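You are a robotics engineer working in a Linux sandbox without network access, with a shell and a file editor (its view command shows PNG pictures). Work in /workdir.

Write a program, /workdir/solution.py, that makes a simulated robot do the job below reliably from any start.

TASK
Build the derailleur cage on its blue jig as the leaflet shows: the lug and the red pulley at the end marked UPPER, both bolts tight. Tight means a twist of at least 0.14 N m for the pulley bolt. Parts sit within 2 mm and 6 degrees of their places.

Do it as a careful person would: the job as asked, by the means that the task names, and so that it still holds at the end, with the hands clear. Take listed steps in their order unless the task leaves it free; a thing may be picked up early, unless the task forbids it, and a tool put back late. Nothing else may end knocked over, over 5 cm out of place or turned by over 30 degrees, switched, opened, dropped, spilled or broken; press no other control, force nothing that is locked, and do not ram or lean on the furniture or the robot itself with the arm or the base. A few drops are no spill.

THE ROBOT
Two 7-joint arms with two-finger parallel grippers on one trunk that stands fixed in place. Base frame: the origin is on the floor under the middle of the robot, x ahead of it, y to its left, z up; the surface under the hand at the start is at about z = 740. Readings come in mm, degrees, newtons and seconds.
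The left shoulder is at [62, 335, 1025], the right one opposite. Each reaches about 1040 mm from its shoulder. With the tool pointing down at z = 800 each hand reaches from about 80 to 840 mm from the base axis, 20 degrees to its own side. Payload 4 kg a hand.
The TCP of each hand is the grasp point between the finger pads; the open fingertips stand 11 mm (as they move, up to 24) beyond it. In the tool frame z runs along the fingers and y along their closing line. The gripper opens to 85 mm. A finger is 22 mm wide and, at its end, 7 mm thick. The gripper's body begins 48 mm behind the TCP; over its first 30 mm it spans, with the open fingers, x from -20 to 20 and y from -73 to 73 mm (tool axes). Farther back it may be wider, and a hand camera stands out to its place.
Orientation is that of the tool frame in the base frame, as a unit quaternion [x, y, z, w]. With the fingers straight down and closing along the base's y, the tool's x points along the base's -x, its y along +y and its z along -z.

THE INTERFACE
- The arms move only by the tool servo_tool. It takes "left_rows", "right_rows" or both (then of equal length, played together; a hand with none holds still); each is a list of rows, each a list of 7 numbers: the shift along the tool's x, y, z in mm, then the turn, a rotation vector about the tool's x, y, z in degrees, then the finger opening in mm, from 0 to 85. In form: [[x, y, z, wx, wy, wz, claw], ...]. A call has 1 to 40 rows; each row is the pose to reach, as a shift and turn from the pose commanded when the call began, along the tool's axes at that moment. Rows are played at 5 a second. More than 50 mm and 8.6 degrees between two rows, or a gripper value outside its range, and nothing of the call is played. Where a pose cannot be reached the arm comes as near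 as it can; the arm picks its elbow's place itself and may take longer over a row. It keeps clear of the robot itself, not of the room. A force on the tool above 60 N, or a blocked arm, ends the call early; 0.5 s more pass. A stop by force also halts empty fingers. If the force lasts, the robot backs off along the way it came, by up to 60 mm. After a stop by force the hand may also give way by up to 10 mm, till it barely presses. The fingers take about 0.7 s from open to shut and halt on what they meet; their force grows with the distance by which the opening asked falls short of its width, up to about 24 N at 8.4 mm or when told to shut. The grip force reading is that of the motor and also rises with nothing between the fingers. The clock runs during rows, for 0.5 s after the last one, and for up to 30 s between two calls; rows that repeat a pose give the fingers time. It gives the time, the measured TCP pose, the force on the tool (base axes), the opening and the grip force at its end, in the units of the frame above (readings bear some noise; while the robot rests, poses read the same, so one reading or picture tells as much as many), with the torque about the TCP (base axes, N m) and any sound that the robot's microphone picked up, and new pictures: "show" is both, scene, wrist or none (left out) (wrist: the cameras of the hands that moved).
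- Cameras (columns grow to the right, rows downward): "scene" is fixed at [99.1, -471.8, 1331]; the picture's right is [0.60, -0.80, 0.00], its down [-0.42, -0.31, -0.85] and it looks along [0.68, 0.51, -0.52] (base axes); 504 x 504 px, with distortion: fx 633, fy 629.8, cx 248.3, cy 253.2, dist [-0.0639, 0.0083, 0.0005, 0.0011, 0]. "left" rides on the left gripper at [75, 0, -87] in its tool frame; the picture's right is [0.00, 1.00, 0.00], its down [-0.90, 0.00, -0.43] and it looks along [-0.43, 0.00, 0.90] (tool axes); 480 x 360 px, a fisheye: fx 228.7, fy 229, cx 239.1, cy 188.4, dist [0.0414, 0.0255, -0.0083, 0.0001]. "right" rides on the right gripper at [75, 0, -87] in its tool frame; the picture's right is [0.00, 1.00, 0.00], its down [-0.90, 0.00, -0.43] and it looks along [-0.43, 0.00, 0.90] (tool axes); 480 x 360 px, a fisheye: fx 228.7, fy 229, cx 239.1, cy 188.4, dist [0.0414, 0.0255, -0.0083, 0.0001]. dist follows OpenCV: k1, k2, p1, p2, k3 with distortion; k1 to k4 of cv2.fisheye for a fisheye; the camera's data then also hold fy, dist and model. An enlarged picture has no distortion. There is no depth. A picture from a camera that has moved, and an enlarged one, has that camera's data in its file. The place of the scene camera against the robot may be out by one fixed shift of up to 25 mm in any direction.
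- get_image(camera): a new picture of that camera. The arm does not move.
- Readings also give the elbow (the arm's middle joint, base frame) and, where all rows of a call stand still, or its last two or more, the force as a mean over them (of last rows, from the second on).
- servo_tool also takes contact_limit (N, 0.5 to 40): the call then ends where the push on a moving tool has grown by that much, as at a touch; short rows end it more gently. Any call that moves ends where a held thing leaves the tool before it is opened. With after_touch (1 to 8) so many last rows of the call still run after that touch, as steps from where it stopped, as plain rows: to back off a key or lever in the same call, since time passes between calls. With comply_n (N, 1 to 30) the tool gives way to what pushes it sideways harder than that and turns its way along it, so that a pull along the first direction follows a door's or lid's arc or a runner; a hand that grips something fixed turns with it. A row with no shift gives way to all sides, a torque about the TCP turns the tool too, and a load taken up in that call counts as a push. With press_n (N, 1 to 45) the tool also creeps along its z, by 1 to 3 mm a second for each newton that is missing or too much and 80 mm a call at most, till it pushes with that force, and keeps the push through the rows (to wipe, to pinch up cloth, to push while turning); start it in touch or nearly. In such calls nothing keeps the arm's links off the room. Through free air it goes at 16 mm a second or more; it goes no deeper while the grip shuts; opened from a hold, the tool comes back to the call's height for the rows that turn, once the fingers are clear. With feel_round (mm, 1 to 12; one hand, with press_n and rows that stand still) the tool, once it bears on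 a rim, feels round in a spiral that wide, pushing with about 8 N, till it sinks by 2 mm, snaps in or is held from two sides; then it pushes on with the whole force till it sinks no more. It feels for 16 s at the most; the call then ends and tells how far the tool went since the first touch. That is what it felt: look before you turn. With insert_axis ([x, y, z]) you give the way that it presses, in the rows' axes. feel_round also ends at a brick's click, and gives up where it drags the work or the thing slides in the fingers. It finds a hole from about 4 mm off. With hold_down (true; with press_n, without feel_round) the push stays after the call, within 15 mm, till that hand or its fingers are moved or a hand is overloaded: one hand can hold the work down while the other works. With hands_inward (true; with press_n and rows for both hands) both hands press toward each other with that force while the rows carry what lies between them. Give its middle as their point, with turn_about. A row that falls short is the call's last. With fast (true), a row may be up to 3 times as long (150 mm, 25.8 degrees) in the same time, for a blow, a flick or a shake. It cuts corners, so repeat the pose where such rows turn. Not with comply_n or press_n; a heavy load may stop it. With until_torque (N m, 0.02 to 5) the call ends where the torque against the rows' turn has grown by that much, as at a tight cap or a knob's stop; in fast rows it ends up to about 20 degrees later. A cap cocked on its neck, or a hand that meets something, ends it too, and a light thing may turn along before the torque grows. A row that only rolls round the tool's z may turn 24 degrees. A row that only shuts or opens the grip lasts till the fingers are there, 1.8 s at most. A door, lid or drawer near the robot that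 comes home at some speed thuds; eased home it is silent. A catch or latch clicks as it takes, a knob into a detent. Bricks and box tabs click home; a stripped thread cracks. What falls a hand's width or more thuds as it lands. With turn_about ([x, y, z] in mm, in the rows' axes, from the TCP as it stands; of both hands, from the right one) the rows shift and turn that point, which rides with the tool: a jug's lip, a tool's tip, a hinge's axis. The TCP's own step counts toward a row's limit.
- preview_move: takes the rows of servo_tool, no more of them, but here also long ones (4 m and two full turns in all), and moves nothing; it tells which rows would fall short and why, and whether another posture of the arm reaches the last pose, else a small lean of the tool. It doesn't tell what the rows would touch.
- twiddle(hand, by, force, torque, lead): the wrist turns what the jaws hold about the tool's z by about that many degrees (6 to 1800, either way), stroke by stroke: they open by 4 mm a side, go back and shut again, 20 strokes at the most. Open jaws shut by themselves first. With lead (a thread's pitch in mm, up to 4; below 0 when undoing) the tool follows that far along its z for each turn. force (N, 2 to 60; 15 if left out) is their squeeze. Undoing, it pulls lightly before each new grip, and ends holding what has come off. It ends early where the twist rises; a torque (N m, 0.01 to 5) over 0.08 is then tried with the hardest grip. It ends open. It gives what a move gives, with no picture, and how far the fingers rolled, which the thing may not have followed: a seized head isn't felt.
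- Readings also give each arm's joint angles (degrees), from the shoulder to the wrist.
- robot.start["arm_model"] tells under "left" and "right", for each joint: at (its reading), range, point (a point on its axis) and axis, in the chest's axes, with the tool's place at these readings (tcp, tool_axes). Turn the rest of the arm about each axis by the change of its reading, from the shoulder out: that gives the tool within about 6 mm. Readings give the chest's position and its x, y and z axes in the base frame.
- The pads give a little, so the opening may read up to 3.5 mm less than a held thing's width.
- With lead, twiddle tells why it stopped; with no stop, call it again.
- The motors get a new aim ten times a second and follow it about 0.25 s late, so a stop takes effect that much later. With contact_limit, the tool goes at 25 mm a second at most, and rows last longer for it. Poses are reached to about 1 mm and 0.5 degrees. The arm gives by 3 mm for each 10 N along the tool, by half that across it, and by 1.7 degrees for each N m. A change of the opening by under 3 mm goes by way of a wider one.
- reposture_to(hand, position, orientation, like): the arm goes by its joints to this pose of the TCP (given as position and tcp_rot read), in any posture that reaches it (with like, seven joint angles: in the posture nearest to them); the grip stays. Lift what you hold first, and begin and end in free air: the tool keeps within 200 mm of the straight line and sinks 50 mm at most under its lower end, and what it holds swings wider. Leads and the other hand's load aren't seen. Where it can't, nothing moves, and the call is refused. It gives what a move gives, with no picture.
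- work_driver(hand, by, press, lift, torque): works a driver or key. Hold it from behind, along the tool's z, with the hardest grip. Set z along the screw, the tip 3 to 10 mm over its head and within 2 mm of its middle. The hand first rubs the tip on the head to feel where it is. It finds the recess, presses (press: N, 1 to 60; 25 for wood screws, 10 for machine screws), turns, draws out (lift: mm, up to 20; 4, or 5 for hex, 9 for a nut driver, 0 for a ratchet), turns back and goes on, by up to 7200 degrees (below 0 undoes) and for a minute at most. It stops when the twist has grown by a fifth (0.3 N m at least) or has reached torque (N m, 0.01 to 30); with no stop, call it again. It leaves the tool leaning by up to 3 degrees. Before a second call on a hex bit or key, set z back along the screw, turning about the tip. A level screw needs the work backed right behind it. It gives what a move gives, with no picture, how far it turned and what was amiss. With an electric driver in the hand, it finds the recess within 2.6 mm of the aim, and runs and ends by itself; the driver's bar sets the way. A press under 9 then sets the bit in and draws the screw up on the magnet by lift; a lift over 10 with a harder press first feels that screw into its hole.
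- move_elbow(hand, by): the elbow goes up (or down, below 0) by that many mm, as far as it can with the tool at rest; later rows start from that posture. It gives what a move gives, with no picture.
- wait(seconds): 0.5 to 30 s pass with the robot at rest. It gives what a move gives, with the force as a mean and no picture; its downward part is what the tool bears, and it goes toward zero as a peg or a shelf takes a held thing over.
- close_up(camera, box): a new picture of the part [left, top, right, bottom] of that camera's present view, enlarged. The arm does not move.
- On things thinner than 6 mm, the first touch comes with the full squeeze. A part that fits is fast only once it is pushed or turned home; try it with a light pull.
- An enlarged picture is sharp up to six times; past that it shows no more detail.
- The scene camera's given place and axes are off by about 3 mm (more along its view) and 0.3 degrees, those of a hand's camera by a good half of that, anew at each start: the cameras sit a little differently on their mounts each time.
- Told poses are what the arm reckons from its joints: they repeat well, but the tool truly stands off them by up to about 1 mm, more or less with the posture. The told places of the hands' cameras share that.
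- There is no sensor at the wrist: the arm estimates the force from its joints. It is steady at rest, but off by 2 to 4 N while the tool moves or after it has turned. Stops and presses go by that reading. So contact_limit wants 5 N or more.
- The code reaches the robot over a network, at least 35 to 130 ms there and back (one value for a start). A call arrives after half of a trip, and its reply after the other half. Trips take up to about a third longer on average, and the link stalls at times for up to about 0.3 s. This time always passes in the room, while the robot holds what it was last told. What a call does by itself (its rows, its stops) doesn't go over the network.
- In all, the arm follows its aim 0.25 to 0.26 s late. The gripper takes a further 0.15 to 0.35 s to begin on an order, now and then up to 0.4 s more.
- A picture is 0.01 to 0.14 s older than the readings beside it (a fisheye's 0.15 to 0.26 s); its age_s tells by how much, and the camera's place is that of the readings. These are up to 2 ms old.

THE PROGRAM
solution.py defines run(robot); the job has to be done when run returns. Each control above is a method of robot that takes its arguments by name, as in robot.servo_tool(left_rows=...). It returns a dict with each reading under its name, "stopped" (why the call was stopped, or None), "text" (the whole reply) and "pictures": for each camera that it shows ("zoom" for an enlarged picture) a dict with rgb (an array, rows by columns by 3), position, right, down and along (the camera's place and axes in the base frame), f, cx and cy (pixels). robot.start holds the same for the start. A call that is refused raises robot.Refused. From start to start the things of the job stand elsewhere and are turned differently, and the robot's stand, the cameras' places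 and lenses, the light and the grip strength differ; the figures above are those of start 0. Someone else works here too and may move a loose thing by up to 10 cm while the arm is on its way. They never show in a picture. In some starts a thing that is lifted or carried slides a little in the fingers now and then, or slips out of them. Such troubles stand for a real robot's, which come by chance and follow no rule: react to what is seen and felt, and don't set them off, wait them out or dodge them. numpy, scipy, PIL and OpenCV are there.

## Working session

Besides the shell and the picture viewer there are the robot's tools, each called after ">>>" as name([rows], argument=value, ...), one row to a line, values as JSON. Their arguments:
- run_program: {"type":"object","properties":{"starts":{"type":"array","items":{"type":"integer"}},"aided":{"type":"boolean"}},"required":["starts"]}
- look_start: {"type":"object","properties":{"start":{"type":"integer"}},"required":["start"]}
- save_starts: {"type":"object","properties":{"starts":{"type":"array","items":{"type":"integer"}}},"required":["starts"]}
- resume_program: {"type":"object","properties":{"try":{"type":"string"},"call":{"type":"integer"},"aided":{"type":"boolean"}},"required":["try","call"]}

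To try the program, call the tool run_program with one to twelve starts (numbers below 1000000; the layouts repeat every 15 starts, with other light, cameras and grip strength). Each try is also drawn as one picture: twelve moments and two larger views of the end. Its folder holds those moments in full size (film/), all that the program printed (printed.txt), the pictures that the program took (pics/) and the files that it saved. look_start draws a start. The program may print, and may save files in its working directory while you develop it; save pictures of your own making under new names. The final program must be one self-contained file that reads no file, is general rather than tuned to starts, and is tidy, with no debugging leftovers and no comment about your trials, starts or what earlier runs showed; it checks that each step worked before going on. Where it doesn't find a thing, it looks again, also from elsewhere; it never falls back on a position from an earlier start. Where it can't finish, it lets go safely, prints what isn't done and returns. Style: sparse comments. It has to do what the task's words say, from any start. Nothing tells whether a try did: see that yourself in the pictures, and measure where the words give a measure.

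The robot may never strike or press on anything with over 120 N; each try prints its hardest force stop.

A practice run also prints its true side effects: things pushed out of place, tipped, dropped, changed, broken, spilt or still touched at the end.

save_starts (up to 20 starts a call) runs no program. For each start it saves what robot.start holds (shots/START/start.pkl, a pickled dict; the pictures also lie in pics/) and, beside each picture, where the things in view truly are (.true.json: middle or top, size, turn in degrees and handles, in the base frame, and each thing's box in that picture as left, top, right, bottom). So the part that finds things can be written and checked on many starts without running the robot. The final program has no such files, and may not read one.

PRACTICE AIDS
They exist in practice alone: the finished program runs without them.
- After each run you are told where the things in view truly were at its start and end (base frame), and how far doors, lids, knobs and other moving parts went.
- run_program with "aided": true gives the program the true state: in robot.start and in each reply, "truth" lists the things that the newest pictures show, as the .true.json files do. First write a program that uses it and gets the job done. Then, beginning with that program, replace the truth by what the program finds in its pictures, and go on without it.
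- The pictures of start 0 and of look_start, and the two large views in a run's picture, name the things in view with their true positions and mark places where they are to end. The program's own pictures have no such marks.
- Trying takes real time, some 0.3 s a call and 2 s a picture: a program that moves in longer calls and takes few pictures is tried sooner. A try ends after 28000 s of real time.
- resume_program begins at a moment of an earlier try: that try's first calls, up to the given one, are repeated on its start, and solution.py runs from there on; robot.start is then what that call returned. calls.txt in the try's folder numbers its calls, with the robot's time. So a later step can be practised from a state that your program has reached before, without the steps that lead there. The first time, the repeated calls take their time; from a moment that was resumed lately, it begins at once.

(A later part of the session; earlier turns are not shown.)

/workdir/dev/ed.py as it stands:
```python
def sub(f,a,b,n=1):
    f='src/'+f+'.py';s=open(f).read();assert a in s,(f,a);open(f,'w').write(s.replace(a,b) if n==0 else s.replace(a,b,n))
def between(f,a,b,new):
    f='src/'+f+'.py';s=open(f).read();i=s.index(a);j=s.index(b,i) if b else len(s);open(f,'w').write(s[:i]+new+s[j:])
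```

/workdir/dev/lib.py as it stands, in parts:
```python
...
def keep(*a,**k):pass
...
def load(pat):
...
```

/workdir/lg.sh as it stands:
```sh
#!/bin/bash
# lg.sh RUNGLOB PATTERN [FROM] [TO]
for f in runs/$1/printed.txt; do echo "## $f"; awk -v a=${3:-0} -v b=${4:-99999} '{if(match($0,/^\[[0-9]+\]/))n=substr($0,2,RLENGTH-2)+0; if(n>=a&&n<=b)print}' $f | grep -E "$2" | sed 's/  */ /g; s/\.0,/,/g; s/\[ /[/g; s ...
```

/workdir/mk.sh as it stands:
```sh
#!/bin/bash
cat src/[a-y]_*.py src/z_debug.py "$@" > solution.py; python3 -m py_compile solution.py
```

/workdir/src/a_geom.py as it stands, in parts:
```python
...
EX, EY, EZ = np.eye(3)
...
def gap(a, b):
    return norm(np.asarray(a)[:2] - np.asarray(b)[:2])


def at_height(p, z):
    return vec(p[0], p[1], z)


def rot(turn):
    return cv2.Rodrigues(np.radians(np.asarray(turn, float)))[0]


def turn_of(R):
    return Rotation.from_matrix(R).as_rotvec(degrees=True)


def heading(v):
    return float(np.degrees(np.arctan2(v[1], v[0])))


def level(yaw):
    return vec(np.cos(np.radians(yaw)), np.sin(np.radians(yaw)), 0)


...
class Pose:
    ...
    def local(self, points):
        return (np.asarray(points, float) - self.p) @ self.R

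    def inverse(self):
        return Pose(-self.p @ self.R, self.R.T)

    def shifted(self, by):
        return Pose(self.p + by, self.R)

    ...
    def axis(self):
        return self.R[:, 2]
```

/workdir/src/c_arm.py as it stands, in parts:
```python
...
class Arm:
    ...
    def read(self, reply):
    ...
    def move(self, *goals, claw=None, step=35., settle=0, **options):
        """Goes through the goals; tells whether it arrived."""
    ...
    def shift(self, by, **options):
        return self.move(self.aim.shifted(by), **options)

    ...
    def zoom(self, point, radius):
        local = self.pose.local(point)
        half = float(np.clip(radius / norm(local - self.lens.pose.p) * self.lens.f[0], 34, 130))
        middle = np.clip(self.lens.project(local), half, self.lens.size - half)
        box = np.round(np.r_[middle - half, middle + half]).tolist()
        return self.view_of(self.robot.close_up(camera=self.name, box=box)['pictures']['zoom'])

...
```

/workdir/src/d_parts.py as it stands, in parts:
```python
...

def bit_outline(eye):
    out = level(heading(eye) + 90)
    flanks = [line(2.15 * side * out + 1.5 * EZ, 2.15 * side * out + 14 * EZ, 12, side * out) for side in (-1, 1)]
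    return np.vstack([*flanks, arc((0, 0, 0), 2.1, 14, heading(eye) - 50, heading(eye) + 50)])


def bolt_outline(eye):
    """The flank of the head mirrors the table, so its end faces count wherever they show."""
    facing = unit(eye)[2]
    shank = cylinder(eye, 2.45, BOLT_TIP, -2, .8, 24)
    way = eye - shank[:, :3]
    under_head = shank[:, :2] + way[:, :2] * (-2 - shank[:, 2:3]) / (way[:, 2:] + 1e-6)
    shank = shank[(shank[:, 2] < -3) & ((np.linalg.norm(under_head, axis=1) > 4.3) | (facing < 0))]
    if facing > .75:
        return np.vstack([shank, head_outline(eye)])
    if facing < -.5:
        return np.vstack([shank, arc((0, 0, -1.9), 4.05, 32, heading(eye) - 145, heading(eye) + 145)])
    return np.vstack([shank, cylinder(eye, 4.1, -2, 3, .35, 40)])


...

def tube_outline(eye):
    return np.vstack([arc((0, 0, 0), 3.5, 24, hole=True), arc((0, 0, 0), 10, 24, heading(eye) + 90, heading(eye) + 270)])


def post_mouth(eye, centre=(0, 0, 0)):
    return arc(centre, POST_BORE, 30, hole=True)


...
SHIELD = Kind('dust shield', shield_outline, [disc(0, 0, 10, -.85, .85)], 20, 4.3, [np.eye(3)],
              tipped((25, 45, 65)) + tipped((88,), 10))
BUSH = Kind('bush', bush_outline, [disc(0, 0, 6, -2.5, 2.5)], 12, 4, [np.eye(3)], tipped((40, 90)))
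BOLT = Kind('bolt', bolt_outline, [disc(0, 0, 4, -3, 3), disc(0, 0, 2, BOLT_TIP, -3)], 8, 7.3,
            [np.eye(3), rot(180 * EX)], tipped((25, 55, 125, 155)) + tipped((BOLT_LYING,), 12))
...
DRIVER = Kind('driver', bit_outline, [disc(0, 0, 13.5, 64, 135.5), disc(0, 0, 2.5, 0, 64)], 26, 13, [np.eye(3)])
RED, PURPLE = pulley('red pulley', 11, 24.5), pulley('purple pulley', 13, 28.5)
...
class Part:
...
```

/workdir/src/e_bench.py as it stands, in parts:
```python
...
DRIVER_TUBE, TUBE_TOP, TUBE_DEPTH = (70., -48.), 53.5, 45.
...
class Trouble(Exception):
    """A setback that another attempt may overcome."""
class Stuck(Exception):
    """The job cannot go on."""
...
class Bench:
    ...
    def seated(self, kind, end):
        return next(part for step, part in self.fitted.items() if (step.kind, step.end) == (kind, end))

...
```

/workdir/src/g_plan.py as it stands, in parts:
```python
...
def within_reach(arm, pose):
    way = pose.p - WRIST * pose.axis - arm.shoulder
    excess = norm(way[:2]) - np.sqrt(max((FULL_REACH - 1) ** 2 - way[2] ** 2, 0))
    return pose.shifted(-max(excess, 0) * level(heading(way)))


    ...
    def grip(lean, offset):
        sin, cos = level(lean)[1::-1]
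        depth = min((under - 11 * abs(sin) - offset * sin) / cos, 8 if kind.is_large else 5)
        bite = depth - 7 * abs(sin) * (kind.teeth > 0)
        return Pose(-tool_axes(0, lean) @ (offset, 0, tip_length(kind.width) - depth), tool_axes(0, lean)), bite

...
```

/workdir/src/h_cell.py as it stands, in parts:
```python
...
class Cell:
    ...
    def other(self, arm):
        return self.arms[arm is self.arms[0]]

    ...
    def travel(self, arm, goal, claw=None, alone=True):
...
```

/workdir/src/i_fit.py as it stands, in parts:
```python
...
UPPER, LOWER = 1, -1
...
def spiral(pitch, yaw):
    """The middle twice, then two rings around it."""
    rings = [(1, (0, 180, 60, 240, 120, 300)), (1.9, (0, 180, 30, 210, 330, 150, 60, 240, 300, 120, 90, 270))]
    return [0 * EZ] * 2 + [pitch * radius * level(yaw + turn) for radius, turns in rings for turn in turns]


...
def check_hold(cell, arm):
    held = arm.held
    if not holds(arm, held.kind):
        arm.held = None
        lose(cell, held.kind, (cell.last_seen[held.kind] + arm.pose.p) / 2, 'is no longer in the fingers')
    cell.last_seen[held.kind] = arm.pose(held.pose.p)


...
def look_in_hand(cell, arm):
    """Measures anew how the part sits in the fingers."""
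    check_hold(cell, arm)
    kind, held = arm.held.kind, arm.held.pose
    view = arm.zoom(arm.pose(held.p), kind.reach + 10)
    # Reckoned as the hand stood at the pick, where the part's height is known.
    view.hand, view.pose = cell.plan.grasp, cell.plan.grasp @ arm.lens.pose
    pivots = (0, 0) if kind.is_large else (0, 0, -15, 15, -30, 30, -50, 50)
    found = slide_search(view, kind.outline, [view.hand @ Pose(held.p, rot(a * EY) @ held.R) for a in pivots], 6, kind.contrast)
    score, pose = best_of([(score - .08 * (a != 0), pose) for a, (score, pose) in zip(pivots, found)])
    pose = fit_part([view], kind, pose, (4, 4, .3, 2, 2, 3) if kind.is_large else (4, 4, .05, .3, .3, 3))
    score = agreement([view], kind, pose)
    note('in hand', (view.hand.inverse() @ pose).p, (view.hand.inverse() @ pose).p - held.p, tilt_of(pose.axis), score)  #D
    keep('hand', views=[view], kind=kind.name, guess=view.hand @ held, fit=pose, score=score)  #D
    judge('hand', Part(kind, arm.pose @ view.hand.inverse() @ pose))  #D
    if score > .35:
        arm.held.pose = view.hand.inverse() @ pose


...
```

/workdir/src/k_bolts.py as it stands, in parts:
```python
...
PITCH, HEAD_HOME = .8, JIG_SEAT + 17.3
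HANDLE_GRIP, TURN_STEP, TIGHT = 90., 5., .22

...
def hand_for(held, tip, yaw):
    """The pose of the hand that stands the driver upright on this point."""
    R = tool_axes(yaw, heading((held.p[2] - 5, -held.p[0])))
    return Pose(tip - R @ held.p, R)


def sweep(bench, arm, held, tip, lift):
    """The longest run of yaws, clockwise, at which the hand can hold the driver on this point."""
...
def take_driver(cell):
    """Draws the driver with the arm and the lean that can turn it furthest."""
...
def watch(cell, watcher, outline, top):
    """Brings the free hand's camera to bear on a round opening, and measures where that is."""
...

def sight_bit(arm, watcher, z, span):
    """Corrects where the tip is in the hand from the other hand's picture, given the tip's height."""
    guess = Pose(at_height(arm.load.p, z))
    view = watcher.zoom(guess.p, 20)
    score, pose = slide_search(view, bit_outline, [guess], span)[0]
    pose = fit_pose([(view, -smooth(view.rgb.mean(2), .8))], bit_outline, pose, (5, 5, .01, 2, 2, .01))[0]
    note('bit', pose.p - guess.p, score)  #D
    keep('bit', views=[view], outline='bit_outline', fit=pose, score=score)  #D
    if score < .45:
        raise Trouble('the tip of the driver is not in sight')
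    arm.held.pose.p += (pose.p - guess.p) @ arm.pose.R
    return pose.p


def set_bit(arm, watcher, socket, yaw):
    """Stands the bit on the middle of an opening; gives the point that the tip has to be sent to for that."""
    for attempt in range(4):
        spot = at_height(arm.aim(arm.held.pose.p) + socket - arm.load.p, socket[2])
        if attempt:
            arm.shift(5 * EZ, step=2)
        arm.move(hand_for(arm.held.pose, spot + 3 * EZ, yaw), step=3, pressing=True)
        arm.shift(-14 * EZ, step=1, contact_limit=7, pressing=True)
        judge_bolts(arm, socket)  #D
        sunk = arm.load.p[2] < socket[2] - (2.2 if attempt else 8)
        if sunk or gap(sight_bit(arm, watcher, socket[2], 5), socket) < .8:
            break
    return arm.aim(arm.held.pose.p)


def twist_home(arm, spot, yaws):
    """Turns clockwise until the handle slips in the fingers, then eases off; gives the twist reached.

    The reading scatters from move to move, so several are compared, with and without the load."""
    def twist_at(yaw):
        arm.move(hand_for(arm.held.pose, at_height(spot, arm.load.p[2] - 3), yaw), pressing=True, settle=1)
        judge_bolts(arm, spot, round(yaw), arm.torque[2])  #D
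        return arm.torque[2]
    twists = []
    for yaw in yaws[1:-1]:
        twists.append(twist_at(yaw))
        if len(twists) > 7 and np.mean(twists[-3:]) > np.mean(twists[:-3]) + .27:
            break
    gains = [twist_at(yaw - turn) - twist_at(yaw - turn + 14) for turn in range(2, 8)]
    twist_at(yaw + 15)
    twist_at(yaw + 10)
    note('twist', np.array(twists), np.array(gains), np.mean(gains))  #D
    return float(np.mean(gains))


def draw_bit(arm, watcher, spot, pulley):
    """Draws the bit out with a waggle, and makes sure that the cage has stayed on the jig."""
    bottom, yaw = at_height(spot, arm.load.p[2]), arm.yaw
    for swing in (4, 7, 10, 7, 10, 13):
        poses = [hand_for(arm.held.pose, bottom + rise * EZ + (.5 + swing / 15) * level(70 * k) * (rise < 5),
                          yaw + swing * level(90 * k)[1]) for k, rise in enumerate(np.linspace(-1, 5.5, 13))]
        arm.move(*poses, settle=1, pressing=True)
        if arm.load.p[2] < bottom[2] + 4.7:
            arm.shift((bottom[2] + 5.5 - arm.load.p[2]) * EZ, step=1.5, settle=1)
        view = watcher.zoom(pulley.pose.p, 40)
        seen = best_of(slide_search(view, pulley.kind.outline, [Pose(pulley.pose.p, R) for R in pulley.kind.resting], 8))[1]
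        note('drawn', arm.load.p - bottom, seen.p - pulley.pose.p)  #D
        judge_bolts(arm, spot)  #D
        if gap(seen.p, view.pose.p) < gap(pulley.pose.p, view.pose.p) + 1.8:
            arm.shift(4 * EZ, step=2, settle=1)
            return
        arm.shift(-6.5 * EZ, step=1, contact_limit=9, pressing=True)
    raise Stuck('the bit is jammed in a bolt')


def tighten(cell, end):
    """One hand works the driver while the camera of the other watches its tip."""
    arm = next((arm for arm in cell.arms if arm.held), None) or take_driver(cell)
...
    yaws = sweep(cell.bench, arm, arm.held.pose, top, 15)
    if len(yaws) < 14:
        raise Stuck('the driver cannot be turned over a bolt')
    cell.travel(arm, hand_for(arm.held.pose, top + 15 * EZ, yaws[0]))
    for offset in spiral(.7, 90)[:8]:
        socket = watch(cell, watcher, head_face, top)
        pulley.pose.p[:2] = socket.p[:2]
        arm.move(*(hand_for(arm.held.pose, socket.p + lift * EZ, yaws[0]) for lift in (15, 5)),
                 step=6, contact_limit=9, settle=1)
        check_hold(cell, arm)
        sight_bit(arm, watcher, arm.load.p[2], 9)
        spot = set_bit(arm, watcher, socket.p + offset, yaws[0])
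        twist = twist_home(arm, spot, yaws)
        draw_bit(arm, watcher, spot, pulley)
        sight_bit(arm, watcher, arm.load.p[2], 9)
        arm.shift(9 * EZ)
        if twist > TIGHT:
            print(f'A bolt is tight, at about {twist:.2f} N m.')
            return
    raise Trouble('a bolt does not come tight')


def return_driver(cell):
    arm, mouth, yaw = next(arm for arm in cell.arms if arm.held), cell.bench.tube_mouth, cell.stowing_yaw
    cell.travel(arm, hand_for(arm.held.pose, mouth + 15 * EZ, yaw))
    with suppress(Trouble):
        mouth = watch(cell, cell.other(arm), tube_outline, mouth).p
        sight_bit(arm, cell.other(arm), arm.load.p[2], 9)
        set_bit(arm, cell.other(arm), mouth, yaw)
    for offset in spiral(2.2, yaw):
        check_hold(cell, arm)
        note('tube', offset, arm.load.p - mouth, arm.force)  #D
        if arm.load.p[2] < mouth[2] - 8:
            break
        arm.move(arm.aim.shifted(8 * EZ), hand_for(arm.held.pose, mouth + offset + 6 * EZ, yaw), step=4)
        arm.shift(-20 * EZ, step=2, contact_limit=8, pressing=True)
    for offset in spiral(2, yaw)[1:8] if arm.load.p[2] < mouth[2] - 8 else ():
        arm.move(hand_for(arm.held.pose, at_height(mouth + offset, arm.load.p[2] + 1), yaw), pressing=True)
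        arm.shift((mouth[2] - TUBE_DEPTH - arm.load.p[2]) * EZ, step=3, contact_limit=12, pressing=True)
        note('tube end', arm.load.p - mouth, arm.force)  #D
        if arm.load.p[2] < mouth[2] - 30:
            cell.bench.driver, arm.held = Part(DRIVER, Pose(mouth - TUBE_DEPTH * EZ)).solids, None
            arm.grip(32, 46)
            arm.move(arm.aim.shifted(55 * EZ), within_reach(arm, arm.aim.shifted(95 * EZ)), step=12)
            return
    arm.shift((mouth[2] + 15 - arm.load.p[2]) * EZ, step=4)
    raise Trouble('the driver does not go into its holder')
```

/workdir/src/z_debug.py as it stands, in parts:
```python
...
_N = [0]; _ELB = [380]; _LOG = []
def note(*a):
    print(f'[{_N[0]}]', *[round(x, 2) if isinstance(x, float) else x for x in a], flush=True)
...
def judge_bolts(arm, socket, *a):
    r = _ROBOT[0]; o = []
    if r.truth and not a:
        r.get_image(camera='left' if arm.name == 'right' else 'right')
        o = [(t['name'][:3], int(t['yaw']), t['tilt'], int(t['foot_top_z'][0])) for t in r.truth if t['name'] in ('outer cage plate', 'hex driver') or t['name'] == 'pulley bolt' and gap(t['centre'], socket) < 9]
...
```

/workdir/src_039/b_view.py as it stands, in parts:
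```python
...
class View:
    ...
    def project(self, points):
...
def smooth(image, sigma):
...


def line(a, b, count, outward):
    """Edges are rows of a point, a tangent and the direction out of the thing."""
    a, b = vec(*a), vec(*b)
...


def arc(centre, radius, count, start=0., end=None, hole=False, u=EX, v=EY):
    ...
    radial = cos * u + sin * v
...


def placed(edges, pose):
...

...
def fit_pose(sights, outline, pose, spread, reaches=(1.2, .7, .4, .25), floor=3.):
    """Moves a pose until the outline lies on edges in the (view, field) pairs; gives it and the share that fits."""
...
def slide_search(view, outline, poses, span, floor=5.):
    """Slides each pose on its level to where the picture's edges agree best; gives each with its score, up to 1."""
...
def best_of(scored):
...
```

```bash
cd /workdir; cat > dev/t16.py <<'EOF'
exec(open('dev/lib.py').read())
from PIL import Image
ims=[]
for run,ns in (('043_start33',(416,464,469)),('043_start38',(405,519,525))):
    for d in load(run):
        if d['n'] in ns and 'views' in d:
            v=d['views'][0];k=330/v.size[0];im=cv2.resize(np.ascontiguousarray(v.rgb),(330,330))
            im=(255*(im/255)**.6).astype(np.uint8)
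            e=placed(globals()[d['outline']](d['fit'].local(v.pose.p)),d['fit'])
            for p in v.project(e[::2,:3]): cv2.circle(im,tuple(map(int,p*k)),1,(0,255,0),-1)
            ims.append(im)
Image.fromarray(np.vstack([np.hstack(ims[:3]),np.hstack(ims[3:])])).save('pics/a.png')
EOF
python3 dev/t16.py; grep -h "\] twist" runs/043_*/printed.txt | sed 's/  */ /g; s/0\././g' | cut -c1-230; grep -h -A3 "\] drawn" runs/043_*/printed.txt | grep -o "hex.*\|bit.*" | paste - - | sed 's/  */ /g' | head -30
```

```text
[538] twist [ .1 .09 .07 .1 .08 -.04 -.05 .01 .03 -.04 -.17 .22 .2 .18 .42 .45] [.42 .52 .56 .48 .33 .34] .44
[602] twist [.11 .14 .16 .12 .39 .3 .25 .35 .5 .37 .35 .27 .29 .38 .52 .37 .33 .3 .27 .36 .57 .51 .44 .35 .13] [.33 .32 .36 .38 .51 .43] .39
[459] twist [.19 .26 .2 .35 .53 .55 .56 .56 .13 .41 .56 .68 .5 .43 .4 .38 .58 .83 .65 .59 .28 .4 .72 .79 .7 ] [.65 .45 .61 .42 .4 .6 ] .52
[420] twist [ .02 -.02 -.17 .02 .08 -.06 -.09 .05 .3 .63] [.96 .78 .89 .71 .71 .55] .77
[463] twist [.24 .29 .2 .06 .16 .4 .63 .52] [.55 .45 .4 .42 .44 .4 ] .44
[467] twist [-.01 .07 .13 -.02 .03 .01 -.08 -.02 .22 .28 .27 .56] [.56 .58 .63 .7 .65 .58] .62
[537] twist [-.04 -.11 -.2 -.08 . .03 .08 -.01 .05 .04 .06 -.07 .03 .01 .16 .01 -.01 -.04 .05 .08 .03 .13 .11 .1 .06] [-.02 .07 -.1 .02 -.1 . ] -.02
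[580] twist [-.02 .06 .18 .11 .13 .07 .1 .13 .05 -.01 .02 .21 .26 .28 .61] [.46 .58 .44 .44 .44 .16] .42
[447] twist [-.12 -.14 .35 .32 .49 .56 .5 .11 .25 .34 .63 .41 .45 .5 .21 .35 .68 .67 .59] [.4 .45 .37 .21 .61 .47] .42
[501] twist [-.03 -.18 -.11 .29 .14 .14 .37 .34 .62] [.48 .34 .44 .4 .34 .47] .41
[414] twist [. .19 .67 .85 .77 .46 .43 .48 .68 1. .7 ] [.71 .56 .51 .67 .48 .57] .58
[467] twist [.12 .19 .29 .53 .52 .7 .94 .79] [.67 .7 .65 .8 .67 .96] .74
[462] twist [.08 .14 .2 .12 .33 .41 .2 .21 .03 .16 .16 .42 .32 .13 .08 .05 .34 .28 .31 .2 .11 .32 .43 .45 .44] [.49 .58 .31 .36 .22 .32] .38
[514] twist [ .03 .05 -.09 -.01 .01 -.13 -.13 -.06 .13 .14 .12 .07 .28 .36 .2 .34 .5 ] [.2 .51 .38 .3 .41 .17] .33
[432] twist [.09 .07 .16 .42 .73 .57 .49 .38 .69 .78 .64] [.64 .58 .6 .37 .55 .31] .51
[503] twist [ .09 .15 .29 .15 .11 .09 -.01 .04 .02 -.01 -.03 -.07 -.07 .02 .07 .06 .15 .09 .12 .08 .08 .03 -.05 .03 .05] [ .02 -.03 .08 -.12 .19 .16] .05
[543] twist [.03 .31 .41 .39 .71 .88 .85 .58] [.61 .55 .48 .46 .66 .38] .52
[445] twist [-.22 -.1 -.17 -.05 .05 -.06 -.12 -.07 -.25 -.11 -.16 -.17 -.32 -.19 -.32 -.35 -.4 -.29 -.21 -.36 -.56 -.27 -.29 -.46 -.53] [ .24 -.1 .1 .01 .02 .16] .07
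[489] twist [ .04 .06 .12 -.02 .28 .25 .16 -.11 .29 .44 .41] [.65 .32 .6 .64 .61 .81] .6
[555] twist [-.06 -.01 -.15 -.22 -.13 -.08 -.22 -.18 -.25 -.11 -.28 .01 -.22 -.29 -.39 -.41 -.31 -.15 -.34 -.4 -.28] [ .01 -.23 -.16 -.14 .27 -.15] -.07
[597] twist [-.1 -.11 -.17 -.04 -.1 -.11 -.13 -.07 -.14 -.19 -.25 -.14 .17 .44] [.62 .74 .47 .8 .68 .61] .65
[441] twist [-.02 -.06 -.09 .03 .12 -.05 -.14 -.04 .09 .37 .51] [.55 .86 .66 .7 .64 .58] .67
[502] twist [.19 .22 .4 .57 .5 .32 .49 .75 .52 .49 .39 .38 .52 .59 .57 .43 .32 .23 .45 .61 .56 .55 .23 .22 .52] [.81 .77 .69 .65 .56 .65] .69
[441] twist [-.16 -.08 -.21 -.18 -.12 -.2 -.05 -.15 .02 .13 .14 .19] [.11 .34 .37 .46 .46 .24] .33
[507] twist [.12 .27 .1 .11 .04 .14 .09 .1 .01 .03 .12 .13 .13 .13 .08 .08 .12 .2 .09 .01 .07] [-.1 -.07 -.05 . -.09 -.05] -.06
[552] twist [ .07 .11 . . .01 -.01 .05 .13 .18 .17 .41 .44] [.55 .28 .42 .47 .54 .66] .49
[493] twist [.07 . .02 .02 .09 .14 .47 .38] [.35 .47 .3 .31 .21 .37] .34
[546] twist [ .04 -.04 .01 .01 . -.07 -.06 .05 .05 .04 .23 .33 .27] [.29 .21 .3 .51 .43 .36] .35
hex', -102, 2, 796)	bit [-1.79 -0.73 -0. ] 0.88
hex', -34, 2, 796)	bit [ 3.48 -2.57 -0. ] 0.69
hex', -38, 0, 796)	bit [-1.91 7.05 -0. ] 0.81
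hex', -69, 3, 790)	bit [ 1.4 -3.02 0. ] 0.87
hex', -38, 2, 796)	bit [ 1.35 -1.04 -0. ] 0.94
hex', -84, 1, 796)	bit [-1.19 -0.16 -0. ] 0.87
hex', -143, 0, 799)	bit [-0.2 -0.12 0. ] 0.86
hex', -84, 1, 796)	bit [ 0.87 0.22 -0. ] 0.83
hex', -50, 2, 795)	bit [-3.58 -0.84 -0. ] 0.78
hex', 33, 3, 795)	bit [ 0.64 -0.05 -0. ] 0.8
hex', -37, 3, 795)	bit [-0.85 -1.98 -0. ] 0.9
hex', 12, 2, 796)	bit [ 1.07 -1.06 0. ] 0.88
hex', -45, 6, 795)	bit [-2.08 -0.48 -0. ] 0.63
hex', 33, 7, 795)	bit [ 0.06 -1.62 -0. ] 0.58
hex', -46, 4, 795)	bit [-0.53 -1.5 -0. ] 0.89
hex', -109, 5, 792)	bit [ 0.39 -2.8 0. ] 0.81
hex', 8, 2, 796)	bit [ 1.38 -0.95 0. ] 0.78
hex', -158, 1, 794)	bit [ 1.37 -0.68 -0. ] 0.81
hex', -78, 0, 797)	bit [-0.99 -2.2 -0. ] 0.86
hex', -132, 2, 799)	bit [0.07 0.01 0. ] 0.8
hex', -84, 0, 791)	bit [ 0.49 -2.63 -0. ] 0.88
hex', -76, 2, 790)	bit [-2.04 -4.66 0. ] 0.84
hex', -25, 3, 790)	bit [ 2.32 3.14 -0. ] 0.74
hex', -89, 0, 796)	bit [-0.18 -0.9 -0. ] 0.87
hex', -138, 0, 800)	bit [ 1.45 -0.95 0. ] 0.7
hex', -86, 0, 797)	bit [ 1.14 -0.05 -0. ] 0.81
hex', -56, 1, 796)	bit [-1.4 -0.82 0. ] 0.77
hex', -76, 1, 797)	bit [ 0.31 -0.42 -0. ] 0.74
```

View /workdir/pics/a.png

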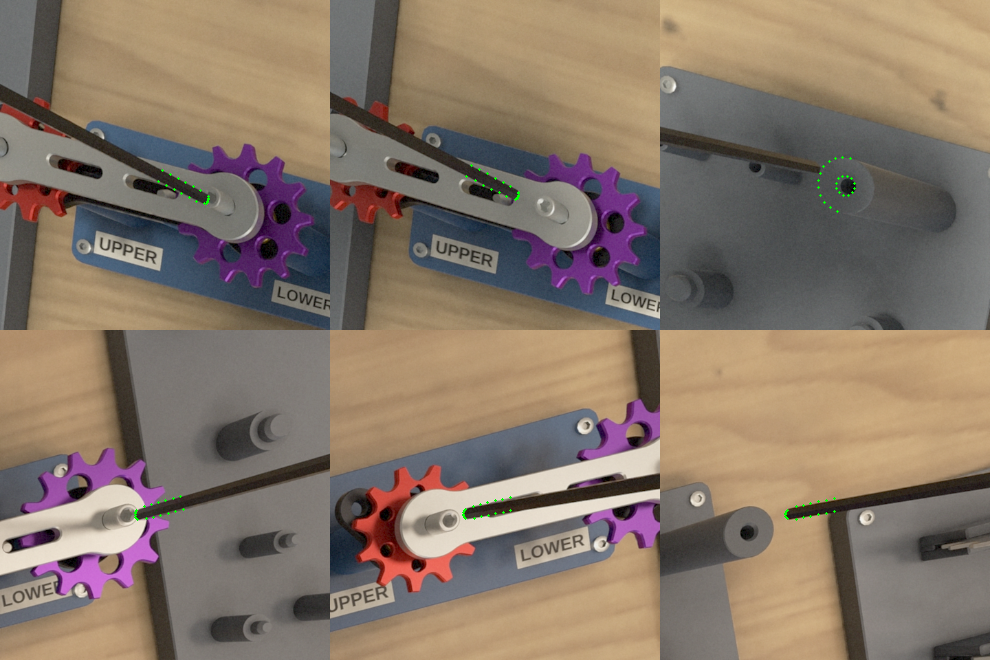

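```bash
cd /workdir; cat > /tmp/e3.py <<'EOF'
exec(open('dev/ed.py').read())
between('d_parts','def tube_outline','def post_mouth','''def tube_outline(eye):
    return arc((0, 0, 0), 3.5, 30, hole=True)


''')
between('d_parts','def bit_outline','def bolt_outline','''def shaft_outline(eye, length=50):
    out = level(heading(eye) + 90)
    return np.vstack([line(2.15 * way + 1.5 * EZ, 2.15 * way + length * EZ, length - 2, way) for way in (-out, out)])


def bit_outline(eye):
    return np.vstack([shaft_outline(eye, 14), arc((0, 0, 0), 2.1, 14, heading(eye) - 50, heading(eye) + 50)])


''')
sub('k_bolts','heading((held.p[2] - 5, -held.p[0]))','heading((-held.axis[2], held.axis[0]))')
between('k_bolts','def sight_bit','def set_bit','''def locate_bit(view, guess, pivot, span):
    """The pose of the driver, whose tip is at the guessed height and which can only tilt about the pivot."""
    def tilted(pose, step):
        return [Pose(pose.p, rot(angle * pivot) @ pose.R) for angle in step * np.arange(-3, 3.1)]
    score, pose = best_of(slide_search(view, bit_outline, tilted(guess, 3), span))
    for step in (2, .7):
        pose.R = best_of(slide_search(view, shaft_outline, tilted(pose, step), 1))[1].R
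    pose = fit_pose([(view, -smooth(view.rgb.mean(2), .8))], bit_outline, pose, (5, 5, .01, .01, .01, .01))[0]
    note('bit', pose.p - guess.p, turn_of(pose.R @ guess.R.T) @ pivot, score)  #D
    keep('bit', views=[view], outline='bit_outline', fit=pose, score=score)  #D
    if score < .45:
        raise Trouble('the tip of the driver is not in sight')
    return pose


def sight_bit(arm, watcher, z, span):
    """Corrects how the driver sits in the hand from the other hand's picture, given the tip's height."""
    guess = Pose(at_height(arm.load.p, z), arm.load.R)
    pose = locate_bit(watcher.zoom(guess.p, 20), guess, arm.pose.R[:, 1], span)
    arm.held.pose = arm.pose.inverse() @ pose
    return pose.p


''')
between('k_bolts','def twist_home','def draw_bit','''def twist_home(arm, spot, yaws):
    """Turns clockwise until the bolt is tight or the hand can turn no further, then eases off; gives the twist reached.

    The reading scatters from move to move, so several are compared, with and without the load."""
    def twist_at(yaw):
        arm.move(hand_for(arm.held.pose, at_height(spot, arm.load.p[2] - 3), yaw), pressing=True, settle=1)
        judge_bolts(arm, spot, round(yaw), arm.torque[2])  #D
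        return arm.torque[2]

    def load_at(yaw):
        gains = []
        while len(gains) < 3 or len(gains) < 6 and .1 < np.mean(gains) < TIGHT + .12:
            gains.append(twist_at(yaw - 2 - len(gains)) - twist_at(yaw + 12 - len(gains)))
        note('twist', np.array(twists), np.array(gains), np.mean(gains))  #D
        return float(np.mean(gains))

    twists, load = [twist_at(yaws[1] + turn) for turn in (2, 7, 2, 7)], 0.
    for yaw in yaws[1:-1]:
        twists.append(twist_at(yaw))
        if np.mean(twists[-2:]) > np.median(twists[:-2]) + .24 or yaw == yaws[-2]:
            load = load_at(yaw)
            if load > TIGHT:
                break
    twist_at(yaw + 15)
    twist_at(yaw + 10)
    return load


''')
sub('k_bolts','90., 5., .22','90., 5., .25')
sub('k_bolts','''    arm = next((arm for arm in cell.arms if arm.held), None) or take_driver(cell)
    watcher, top = cell.other(arm), cell.bench.seated(BOLT, end).pose.p + 3 * EZ
    pulley = cell.bench.seated(RED if end == UPPER else PURPLE, end)
    yaws = sweep(cell.bench, arm, arm.held.pose, top, 15)
    if len(yaws) < 14:
        raise Stuck('the driver cannot be turned over a bolt')
    cell.travel(arm, hand_for(arm.held.pose, top + 15 * EZ, yaws[0]))
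    for offset in spiral(.7, 90)[:8]:
''','''    arm = next((arm for arm in cell.arms if arm.held), None) or take_driver(cell)
    watcher, top = cell.other(arm), cell.bench.seated(BOLT, end).pose.p + 3 * EZ
    pulley = cell.bench.seated(RED if end == UPPER else PURPLE, end)
    for count, offset in enumerate(spiral(.7, 90)[:8]):
        yaws = sweep(cell.bench, arm, arm.held.pose, top, 15)
        if len(yaws) < 14 or gap(arm.held.pose.local(5 * EZ), (0, 0)) > 7:
            return_driver(cell)
            raise Trouble('the driver has shifted in the fingers')
        if count == 0:
            cell.travel(arm, hand_for(arm.held.pose, top + 15 * EZ, yaws[0]))
''')
between('k_bolts','def return_driver',None,'''def enter_tube(cell, arm, yaw):
    """Brings the bit into the mouth of its holder; gives where that is."""
    watcher, mouth = cell.other(arm), cell.bench.tube_mouth
    cell.travel(arm, hand_for(arm.held.pose, mouth + 15 * EZ, yaw))
    with suppress(Trouble):
        mouth = watch(cell, watcher, tube_outline, mouth).p
        sight_bit(arm, watcher, arm.load.p[2], 9)
        set_bit(arm, watcher, mouth, yaw)
    for offset in spiral(2.2, yaw)[1:]:
        check_hold(cell, arm)
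        note('tube', offset, arm.load.p - mouth, arm.force)  #D
        if arm.load.p[2] < mouth[2] - 8:
            return mouth
        arm.move(arm.aim.shifted(8 * EZ), hand_for(arm.held.pose, mouth + offset + 6 * EZ, yaw), step=4)
        arm.shift(-20 * EZ, step=2, contact_limit=8, pressing=True)
    arm.shift(25 * EZ, step=4)
    raise Trouble('the driver does not go into its holder')


def return_driver(cell):
    arm, bench = next(arm for arm in cell.arms if arm.held), cell.bench
    yaws = sweep(bench, arm, arm.held.pose, bench.tube_mouth - TUBE_DEPTH * EZ, TUBE_DEPTH + 15)
    yaw = min(yaws, key=lambda yaw: abs(yaw - cell.stowing_yaw), default=cell.stowing_yaw)
    mouth = enter_tube(cell, arm, yaw)
    for offset in spiral(2, yaw)[1:6]:
        if arm.load.p[2] > mouth[2] - 35:
            arm.move(hand_for(arm.held.pose, at_height(mouth + offset, arm.load.p[2] + 1), yaw), pressing=True)
            arm.shift((mouth[2] - TUBE_DEPTH - arm.load.p[2]) * EZ, step=3, contact_limit=12, pressing=True)
            note('tube end', arm.load.p - mouth, arm.force)  #D
    if arm.load.p[2] > mouth[2] - 16:
        arm.shift(32 * EZ, step=4)
        raise Trouble('the driver jams in its holder')
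    bench.driver, arm.held = Part(DRIVER, Pose(mouth - TUBE_DEPTH * EZ)).solids, None
    arm.grip(32, 46)
    arm.move(*(within_reach(arm, arm.aim.shifted(rise * EZ)) for rise in (55, 95)), step=12)


''')
EOF
python3 /tmp/e3.py; ./mk.sh dev/none.py; cat > dev/t17.py <<'EOF'
exec(open('dev/lib.py').read())
for run,yaw in (('043_start33',-45),('043_start38',45)):
    for d in load(run):
        if d['tag']=='bit' and d['n']<530:
            _N[0]=d['n'];locate_bit(d['views'][0],Pose(d['fit'].p+(2,-3,0)),level(90),9)
EOF
python3 dev/t17.py;  W=130 ./lg.sh '043_start38' 'turn -?[0-9]' 395 585 | awk 'NR%9==2' | cut -c1-70
```

```text
[416] bit [-1.98  3.   -0.  ] -0.3 0.75
[420] bit [-1.94  3.01 -0.  ] -1.0 0.89
[464] bit [-1.99  3.   -0.  ] 0.0 0.84
[405] bit [-1.93  3.02 -0.  ] 0.0 0.79
[409] bit [-1.91  2.98 -0.  ] 0.0 0.81
[414] bit [-2.08  3.   -0.  ] -0.0 0.72
[419] bit [-1.93  3.01 -0.  ] 0.0 0.73
[467] bit [-1.77  3.01 -0.  ] -5.3 0.92
[474] bit [-1.98  3.01  0.  ] 0.0 0.83
[478] bit [-1.99  3.    0.  ] 0.0 0.84
[483] bit [-1.96  2.99  0.  ] 0.0 0.86
[519] bit [-1.8   2.99 -0.  ] -7.0 0.91
[525] bit [-1.68  2.97 -0.  ] -7.0 0.85
[424] turn 87 0.08 [-0.3 -0.1 -0. ] [-0.7 -1.6 3.5]
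[433] turn 42 0.16 [0.5 1.8 -0.2] [-1.8 0.1 2.6]
[442] turn -3 0.31 [1.6 0.3 -0.2] [-0.4 -2.5 3.8]
[451] turn -36 0.5 [1.4 -2. -0.4] [-1.1 -4.9 3.4]
[460] turn -26 -0.13 [1.3 0. -0.7] [-0.6 -2.3 2.5]
[490] turn 58 -0.13 [0.7 0.5 -1.7] [-1.1 -0.8 4.2]
[499] turn 13 0.34 [-0.3 1.9 -0.8] [0.3 1.1 2.5]
[508] turn 17 0.0 [-0.2 0.7 -2.1] [-0.6 -0.2 4.4]
```

```bash
cd /workdir; cat > /tmp/e4.py <<'EOF'
exec(open('dev/ed.py').read())
between('k_bolts','def locate_bit','def set_bit','''def sight_bit(arm, watcher, z, span):
    """Corrects how the driver sits in the hand from the other hand's picture, given the tip's height.

    The driver tilts about the closing line of the fingers, which shows only where the camera looks along that."""
    guess, pivot = Pose(at_height(arm.load.p, z), arm.load.R), arm.pose.R[:, 1]
    view = watcher.zoom(guess.p, 20)
    tilts = np.arange(-3, 4) if abs(pivot @ level(heading(guess.p - view.pose.p))) > .7 else [0]
    pose = guess
    for outline, step, reach in ((bit_outline, 3, span), (shaft_outline, 2, 1), (shaft_outline, .7, 1)):
        poses = [Pose(pose.p, rot(step * tilt * pivot) @ pose.R) for tilt in tilts]
        score, found = best_of(slide_search(view, outline, poses, reach))
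        if outline is bit_outline and score < .45:
            raise Trouble('the tip of the driver is not in sight')
        pose = found if outline is bit_outline else Pose(pose.p, found.R)
    pose.p = fit_pose([(view, -smooth(view.rgb.mean(2), .8))], bit_outline, pose, (5, 5, .01, 2, 2, .01))[0].p
    note('bit', pose.p - guess.p, turn_of(pose.R @ guess.R.T) @ pivot, score, pose.local(arm.pose(5 * EZ)))  #D
    keep('bit', views=[view], outline='bit_outline', fit=pose, score=score)  #D
    arm.held.pose = arm.pose.inverse() @ pose
    return pose.p


''')
sub('k_bolts','''        sight_bit(arm, watcher, arm.load.p[2], 9)
        arm.shift(9 * EZ)
''','''        arm.move(arm.aim.shifted(6 * EZ), hand_for(arm.held.pose, top + 13 * EZ, min(yaws, key=abs)), settle=2)
        sight_bit(arm, watcher, arm.load.p[2], 11)
''')
EOF
python3 /tmp/e4.py; ./mk.sh dev/none.py; grep -h "gauged" runs/043_*/printed.txt | awk '{printf "%s ", $3}'; echo; grep -h "lowered" runs/043_*/printed.txt | sed 's/\[ */[/g; s/ *\]/]/g' | awk '{k=$7$8; gsub(/\]/,"",$6); a[k]=a[k]" "($3>0?"#"$3":":"")sprintf("%.1f",$6)} END{for(k in a)print k,a[k]}'; grep -h "elbow\|untw" runs/043_*/printed.txt | grep elbow | sed 's/\[ */[/g' | awk '{print $4}' | sort -n | tail -3; W=150 ./lg.sh 043_start30 . 370 388
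```

```text
-0.48 -0.54 -0.33 0.08 0.1 -0.39 -0.91 0.1 -1.39 -0.49 -0.49 -0.4 -0.15 -0.71 -0.4 -0.69 -0.48 -0.02 -0.09 -0.12 -0.71 -0.88 -2.58 -0.29 -0.19 -0.92 0.2 0.02 -0.47 -0.41 -0.29 -0.21 0.13 -0.5 -0.15 -0.2 0.0 -1.11 -4.19 0.12 -0.29 -0.35 -0.09 0.09 -0.65 -1.25 0.3 -0.68 0.2 -0.42 -0.49 -0.33 0.12 0.01 -2.93 0.19 -0.32 -1.79 -0.66 -0.42 0.32 0.9 -0.11 -0.65 -0.1 0.1 -0.58 -0.59 -0.43 -0.3 0.14 -0.2 -0.62 -0.4 0.52 -0.57 -0.1 -0.14 -0.16 -0.3 -0.8 0.11 -0.19 -0.2 -0.58 -0.67 -0.51 -0.09 0.08 -0.28 -1.15 0.18 -0.33 -0.06 -0.66 -0.4 -0.37 -0.45 0.21 0.19 0.31 -0.1 0.4 -0.52 -1.6 -0.3 -0.19 -0.09 -0.41 -0.32 -0.61 -0.83 
(9,13.35,  10.2 10.7 10.7 10.8 10.8 10.0 13.0 #1:10.9 10.2 10.6 10.4 11.3 10.8 10.6 13.5 #1:10.2 13.2 #1:11.3 11.3 10.9 9.9 13.2 #1:13.1 #2:13.1 #3:11.3 10.6 10.8 11.1 10.4 10.6
(5.7,10.7,  6.0 5.5 10.9 #1:11.0 #2:10.6 #3:10.4 #4:6.0 5.8 5.8 6.0 5.9 6.0 9.9 #1:6.1 10.6 #1:6.0 6.1 5.9 5.9 5.7 5.8 5.7 6.0 10.9 #1:5.9 5.9 5.8 10.7 #1:5.7 5.7 5.9 5.8
(11.4,14,  11.7 11.3 11.5 11.4 11.7 11.7 11.2 11.5 11.7 11.5 11.6 11.3
(2.35,13.35,  6.0 6.3 13.6 #1:13.5 #2:13.6 #3:6.2 6.2 12.8 #1:7.0 6.8 6.4 6.3 13.3 #1:6.0 6.0 6.7 6.4 6.4 6.5 13.3 #1:6.7 6.7 6.2 6.0 7.0 6.7 6.4 6.5 6.6 6.3
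(5.7,15,  7.9 7.4 7.4 7.8 7.5 7.4 8.2 7.6 7.6 7.3 7.4 7.3 7.7 7.6 7.5 14.7 #1:7.4 7.9 7.3 7.4 7.6 7.3 7.0 7.9 7.1
(0,7.5,  0.8 0.7 0.4 0.4 0.5 0.3 0.7 0.4 -0.3 0.3 0.2 -0.0
(20.5,25.2,  23.9 #1:19.6 24.8 20.4 24.4 #1:20.7 20.4 20.4 20.5 24.3 #1:20.4 20.5 20.7 23.8 #1:20.6 20.5 20.5 20.4 20.5 20.7 20.6 20.3 20.4 20.6 24.0 #1:20.5 20.6 20.6 20.5 24.1 #1:23.8 #2:24.1 #3:22.3
396.0,
416.2,
434.0,
## runs/043_start30/printed.txt
[372] gripped 7.9 [-0.2 -1.1 0.2] [-0.35 -0.06 -0.28] [-6.96 0.49 22.07]
[376] measure [688.13 -66.66 788. ] [-0.85 -0.81 0. ] 0.0 [0.98] 1.0
[378] in hand [-6.63 1.02 22.38] [0.33 1.02 0.31] 78.38 0.45
[378] T hand bolt [690 -65 804.0] err [-2.2 -0.9 1.4] tilt 1 2 yaw 30 -9.0
[380] stopped in row 12 (left hand): touch
[380] gauged -1.39 [1.3 0.8 1.5]
[383] lowered 0 [0.85 -0.26 24.8 ] (20.5 25.2 20.3) [-0.8 -0.1 6.1] 7.2
[386] in hand [-6.11 1. 23.24] [-0.28 -0.01 -0.27] 93.42 0.56
[386] T hand bolt [691 -66 803.0] err [-3.8 -1.4 0. ] tilt 15 3 yaw 30 -9.0
Setback: the bolt has turned in the fingers.
```

```bash
cd /workdir; python3 - <<'EOF'
exec(open('dev/ed.py').read())
sub('i_fit','pivots = (0, 0) if kind.is_large else (0, 0, -15, 15, -30, 30, -50, 50)','pivots = (0, -15, 15, -30, 30, -50, 50) if kind in (SHIELD, BUSH) else (0,)')
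EOF
./mk.sh dev/none.py
```

```text
(no output)
```

>>> run_program(starts=[31,32,42,48,53,46,47,57,55,52], aided=true)

```text
start 31: the program ran to its end; ended at 727 s after 422 calls; force stops 0; side effects: none; picture: runs/044_start31/film.png
truly, at the start (base frame, mm): outer cage plate middle [551.0, 214.0, 767.0], turned -90.0 degrees; inner cage plate middle [619.0, 219.0, 756.0], turned -90.0 degrees; upper pulley middle [608.0, -115.0, 762.0], turned -90.0 degrees; pulley bush middle [560.0, -115.0, 762.0], turned -90.0 degrees; dust shield middle [526.0, -98.0, 761.0], turned -90.0 degrees; dust shield middle [526.0, -174.0, 761.0], turned -90.0 degrees; lower pulley middle [608.0, -193.0, 762.0], turned -90.0 degrees; pulley bush middle [560.0, -195.0, 762.0], turned -90.0 degrees; dust shield middle [526.0, -136.0, 761.0], turned -90.0 degrees; dust shield middle [527.0, -225.0, 755.0], turned -94.0 degrees; pulley bolt middle [745.0, -89.0, 747.0], turned -63.0 degrees; pulley bolt middle [764.0, -131.0, 747.0], turned 150.0 degrees; nineteen tooth sprocket middle [528.0, -356.0, 788.0], turned 90.0 degrees; seventeen tooth sprocket middle [583.0, -356.0, 784.0], turned 90.0 degrees; hex driver middle [668.0, -203.0, 815.0], turned -90.0 degrees; twenty-five tooth sprocket middle [637.0, -357.0, 801.0], turned 90.0 degrees
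truly, at the end (base frame, mm): outer cage plate middle [591.0, 35.0, 781.0], turned -91.0 degrees; inner cage plate middle [553.0, 43.0, 766.0], turned -25.0 degrees; upper pulley middle [579.0, 112.0, 748.0], turned -33.0 degrees; pulley bush middle [589.0, 77.0, 781.0], turned -79.0 degrees; dust shield middle [589.0, 77.0, 778.0], turned -79.0 degrees; dust shield middle [587.0, -15.0, 778.0], turned -75.0 degrees; lower pulley middle [587.0, -15.0, 781.0], turned -124.0 degrees; pulley bush middle [587.0, -15.0, 781.0], turned -91.0 degrees; dust shield middle [514.0, 84.0, 741.0], turned -141.0 degrees; dust shield middle [587.0, -16.0, 785.0], turned -33.0 degrees; pulley bolt middle [745.0, -89.0, 747.0], turned -63.0 degrees; pulley bolt middle [764.0, -131.0, 747.0], turned 150.0 degrees; fifteen tooth sprocket middle [528.0, -472.0, 780.0], turned 90.0 degrees; nineteen tooth sprocket middle [528.0, -356.0, 788.0], turned 90.0 degrees; twenty-one tooth sprocket middle [583.0, -472.0, 793.0], turned 90.0 degrees; seventeen tooth sprocket middle [583.0, -356.0, 784.0], turned 90.0 degrees
                                                                                                                                                                                                                                                                                                                                                                                                                                                                                                                                                                                                                                                                                                                                                                                                                                                                                                                                                                                                                                                                                                                                                                                                                                                                                                                                 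                                                                                                                                                                                                                                                                                                                                                                                                                                                                                                                                                                                                                                                                                                                                                                                                                                                                                                                                                                                                                                                                                                                                                                                                                                                                 .

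start 32: the program ran to its end; ended at 1168 s after 752 calls; force stops 0; side effects: none; picture: runs/044_start32/film.png
truly, at the start (base frame, mm): outer cage plate middle [551.0, 164.0, 767.0], turned -90.0 degrees; inner cage plate middle [668.0, 163.0, 756.0], turned -90.0 degrees; upper pulley middle [608.0, -165.0, 762.0], turned -90.0 degrees; pulley bush middle [562.0, -177.0, 750.0], turned -92.0 degrees; dust shield middle [526.0, -148.0, 761.0], turned -90.0 degrees; dust shield middle [526.0, -224.0, 761.0], turned -90.0 degrees; lower pulley middle [608.0, -243.0, 762.0], turned -90.0 degrees; pulley bush middle [560.0, -245.0, 762.0], turned -90.0 degrees; dust shield middle [526.0, -186.0, 761.0], turned -90.0 degrees; dust shield middle [526.0, -262.0, 761.0], turned -90.0 degrees; pulley bolt middle [718.0, -55.0, 747.0], turned -84.0 degrees; pulley bolt middle [762.0, -202.0, 747.0], turned 124.0 degrees; nineteen tooth sprocket middle [528.0, -406.0, 788.0], turned 90.0 degrees; hex driver middle [668.0, -253.0, 815.0], turned -90.0 degrees; seventeen tooth sprocket middle [583.0, -406.0, 784.0], turned 90.0 degrees; twenty-five tooth sprocket middle [637.0, -407.0, 801.0], turned 90.0 degrees
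truly, at the end (base frame, mm): outer cage plate middle [591.0, -15.0, 781.0], turned -89.0 degrees; inner cage plate middle [588.0, -20.0, 787.0], turned 90.0 degrees; upper pulley middle [587.0, 26.0, 781.0], turned -71.0 degrees; lower pulley middle [589.0, -66.0, 781.0], turned 28.0 degrees; pulley bolt middle [587.0, 26.0, 787.0], turned -83.0 degrees; pulley bolt middle [589.0, -66.0, 787.0], turned -137.0 degrees; fifteen tooth sprocket middle [528.0, -522.0, 780.0], turned 90.0 degrees; nineteen tooth sprocket middle [528.0, -406.0, 788.0], turned 90.0 degrees; twenty-one tooth sprocket middle [583.0, -522.0, 793.0], turned 90.0 degrees; seventeen tooth sprocket middle [583.0, -406.0, 784.0], turned 90.0 degrees; twenty-three tooth sprocket middle [638.0, -522.0, 797.0], turned 90.0 degrees; twenty-five tooth sprocket middle [637.0, -407.0, 801.0], turned 90.0 degrees; thirteen tooth sprocket middle [506.0, -790.0, 765.0], turned -99.0 degrees; hex driver middle [668.0, -252.0, 815.0], turned -94.0 degrees; cassette spacer middle [578.0, -790.0, 765.0], turned -90.0 degrees; cassette spacer middle [506.0, -860.0, 765.0], turned -90.0 degrees
                                                                                                                                                                                                                                                                                                                                                                                                                                                                                                                                                                                                                                                                                                                                                                                                                                                                                                                                                                                                                                                                                                                                                                                                                                                                            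                                                                                                                                                                                                                                                                                                                                                                                                                                                                                                                                                                                                                                                                                                                                                                                                                                                                                                                                                                                                                                                                                                                                                                                                                                                                                                                      .

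start 42: the program ran to its end; ended at 1145 s after 1827 calls; force stops 0; side effects: none; picture: runs/044_start42/film.png
truly, at the start (base frame, mm): outer cage plate middle [651.0, 213.0, 767.0], turned -90.0 degrees; inner cage plate middle [749.0, 215.0, 761.0], turned -99.0 degrees; upper pulley middle [708.0, -115.0, 762.0], turned -90.0 degrees; pulley bush middle [660.0, -115.0, 762.0], turned -90.0 degrees; dust shield middle [626.0, -98.0, 761.0], turned -90.0 degrees; dust shield middle [626.0, -174.0, 761.0], turned -90.0 degrees; lower pulley middle [708.0, -193.0, 762.0], turned -90.0 degrees; pulley bush middle [660.0, -195.0, 762.0], turned -90.0 degrees; dust shield middle [626.0, -136.0, 761.0], turned -90.0 degrees; dust shield middle [626.0, -212.0, 761.0], turned -90.0 degrees; pulley bolt middle [809.0, -24.0, 747.0], turned -154.0 degrees; pulley bolt middle [851.0, -116.0, 747.0], turned 12.0 degrees; nineteen tooth sprocket middle [628.0, -357.0, 788.0], turned 90.0 degrees; hex driver middle [768.0, -203.0, 815.0], turned -90.0 degrees; seventeen tooth sprocket middle [683.0, -357.0, 784.0], turned 90.0 degrees
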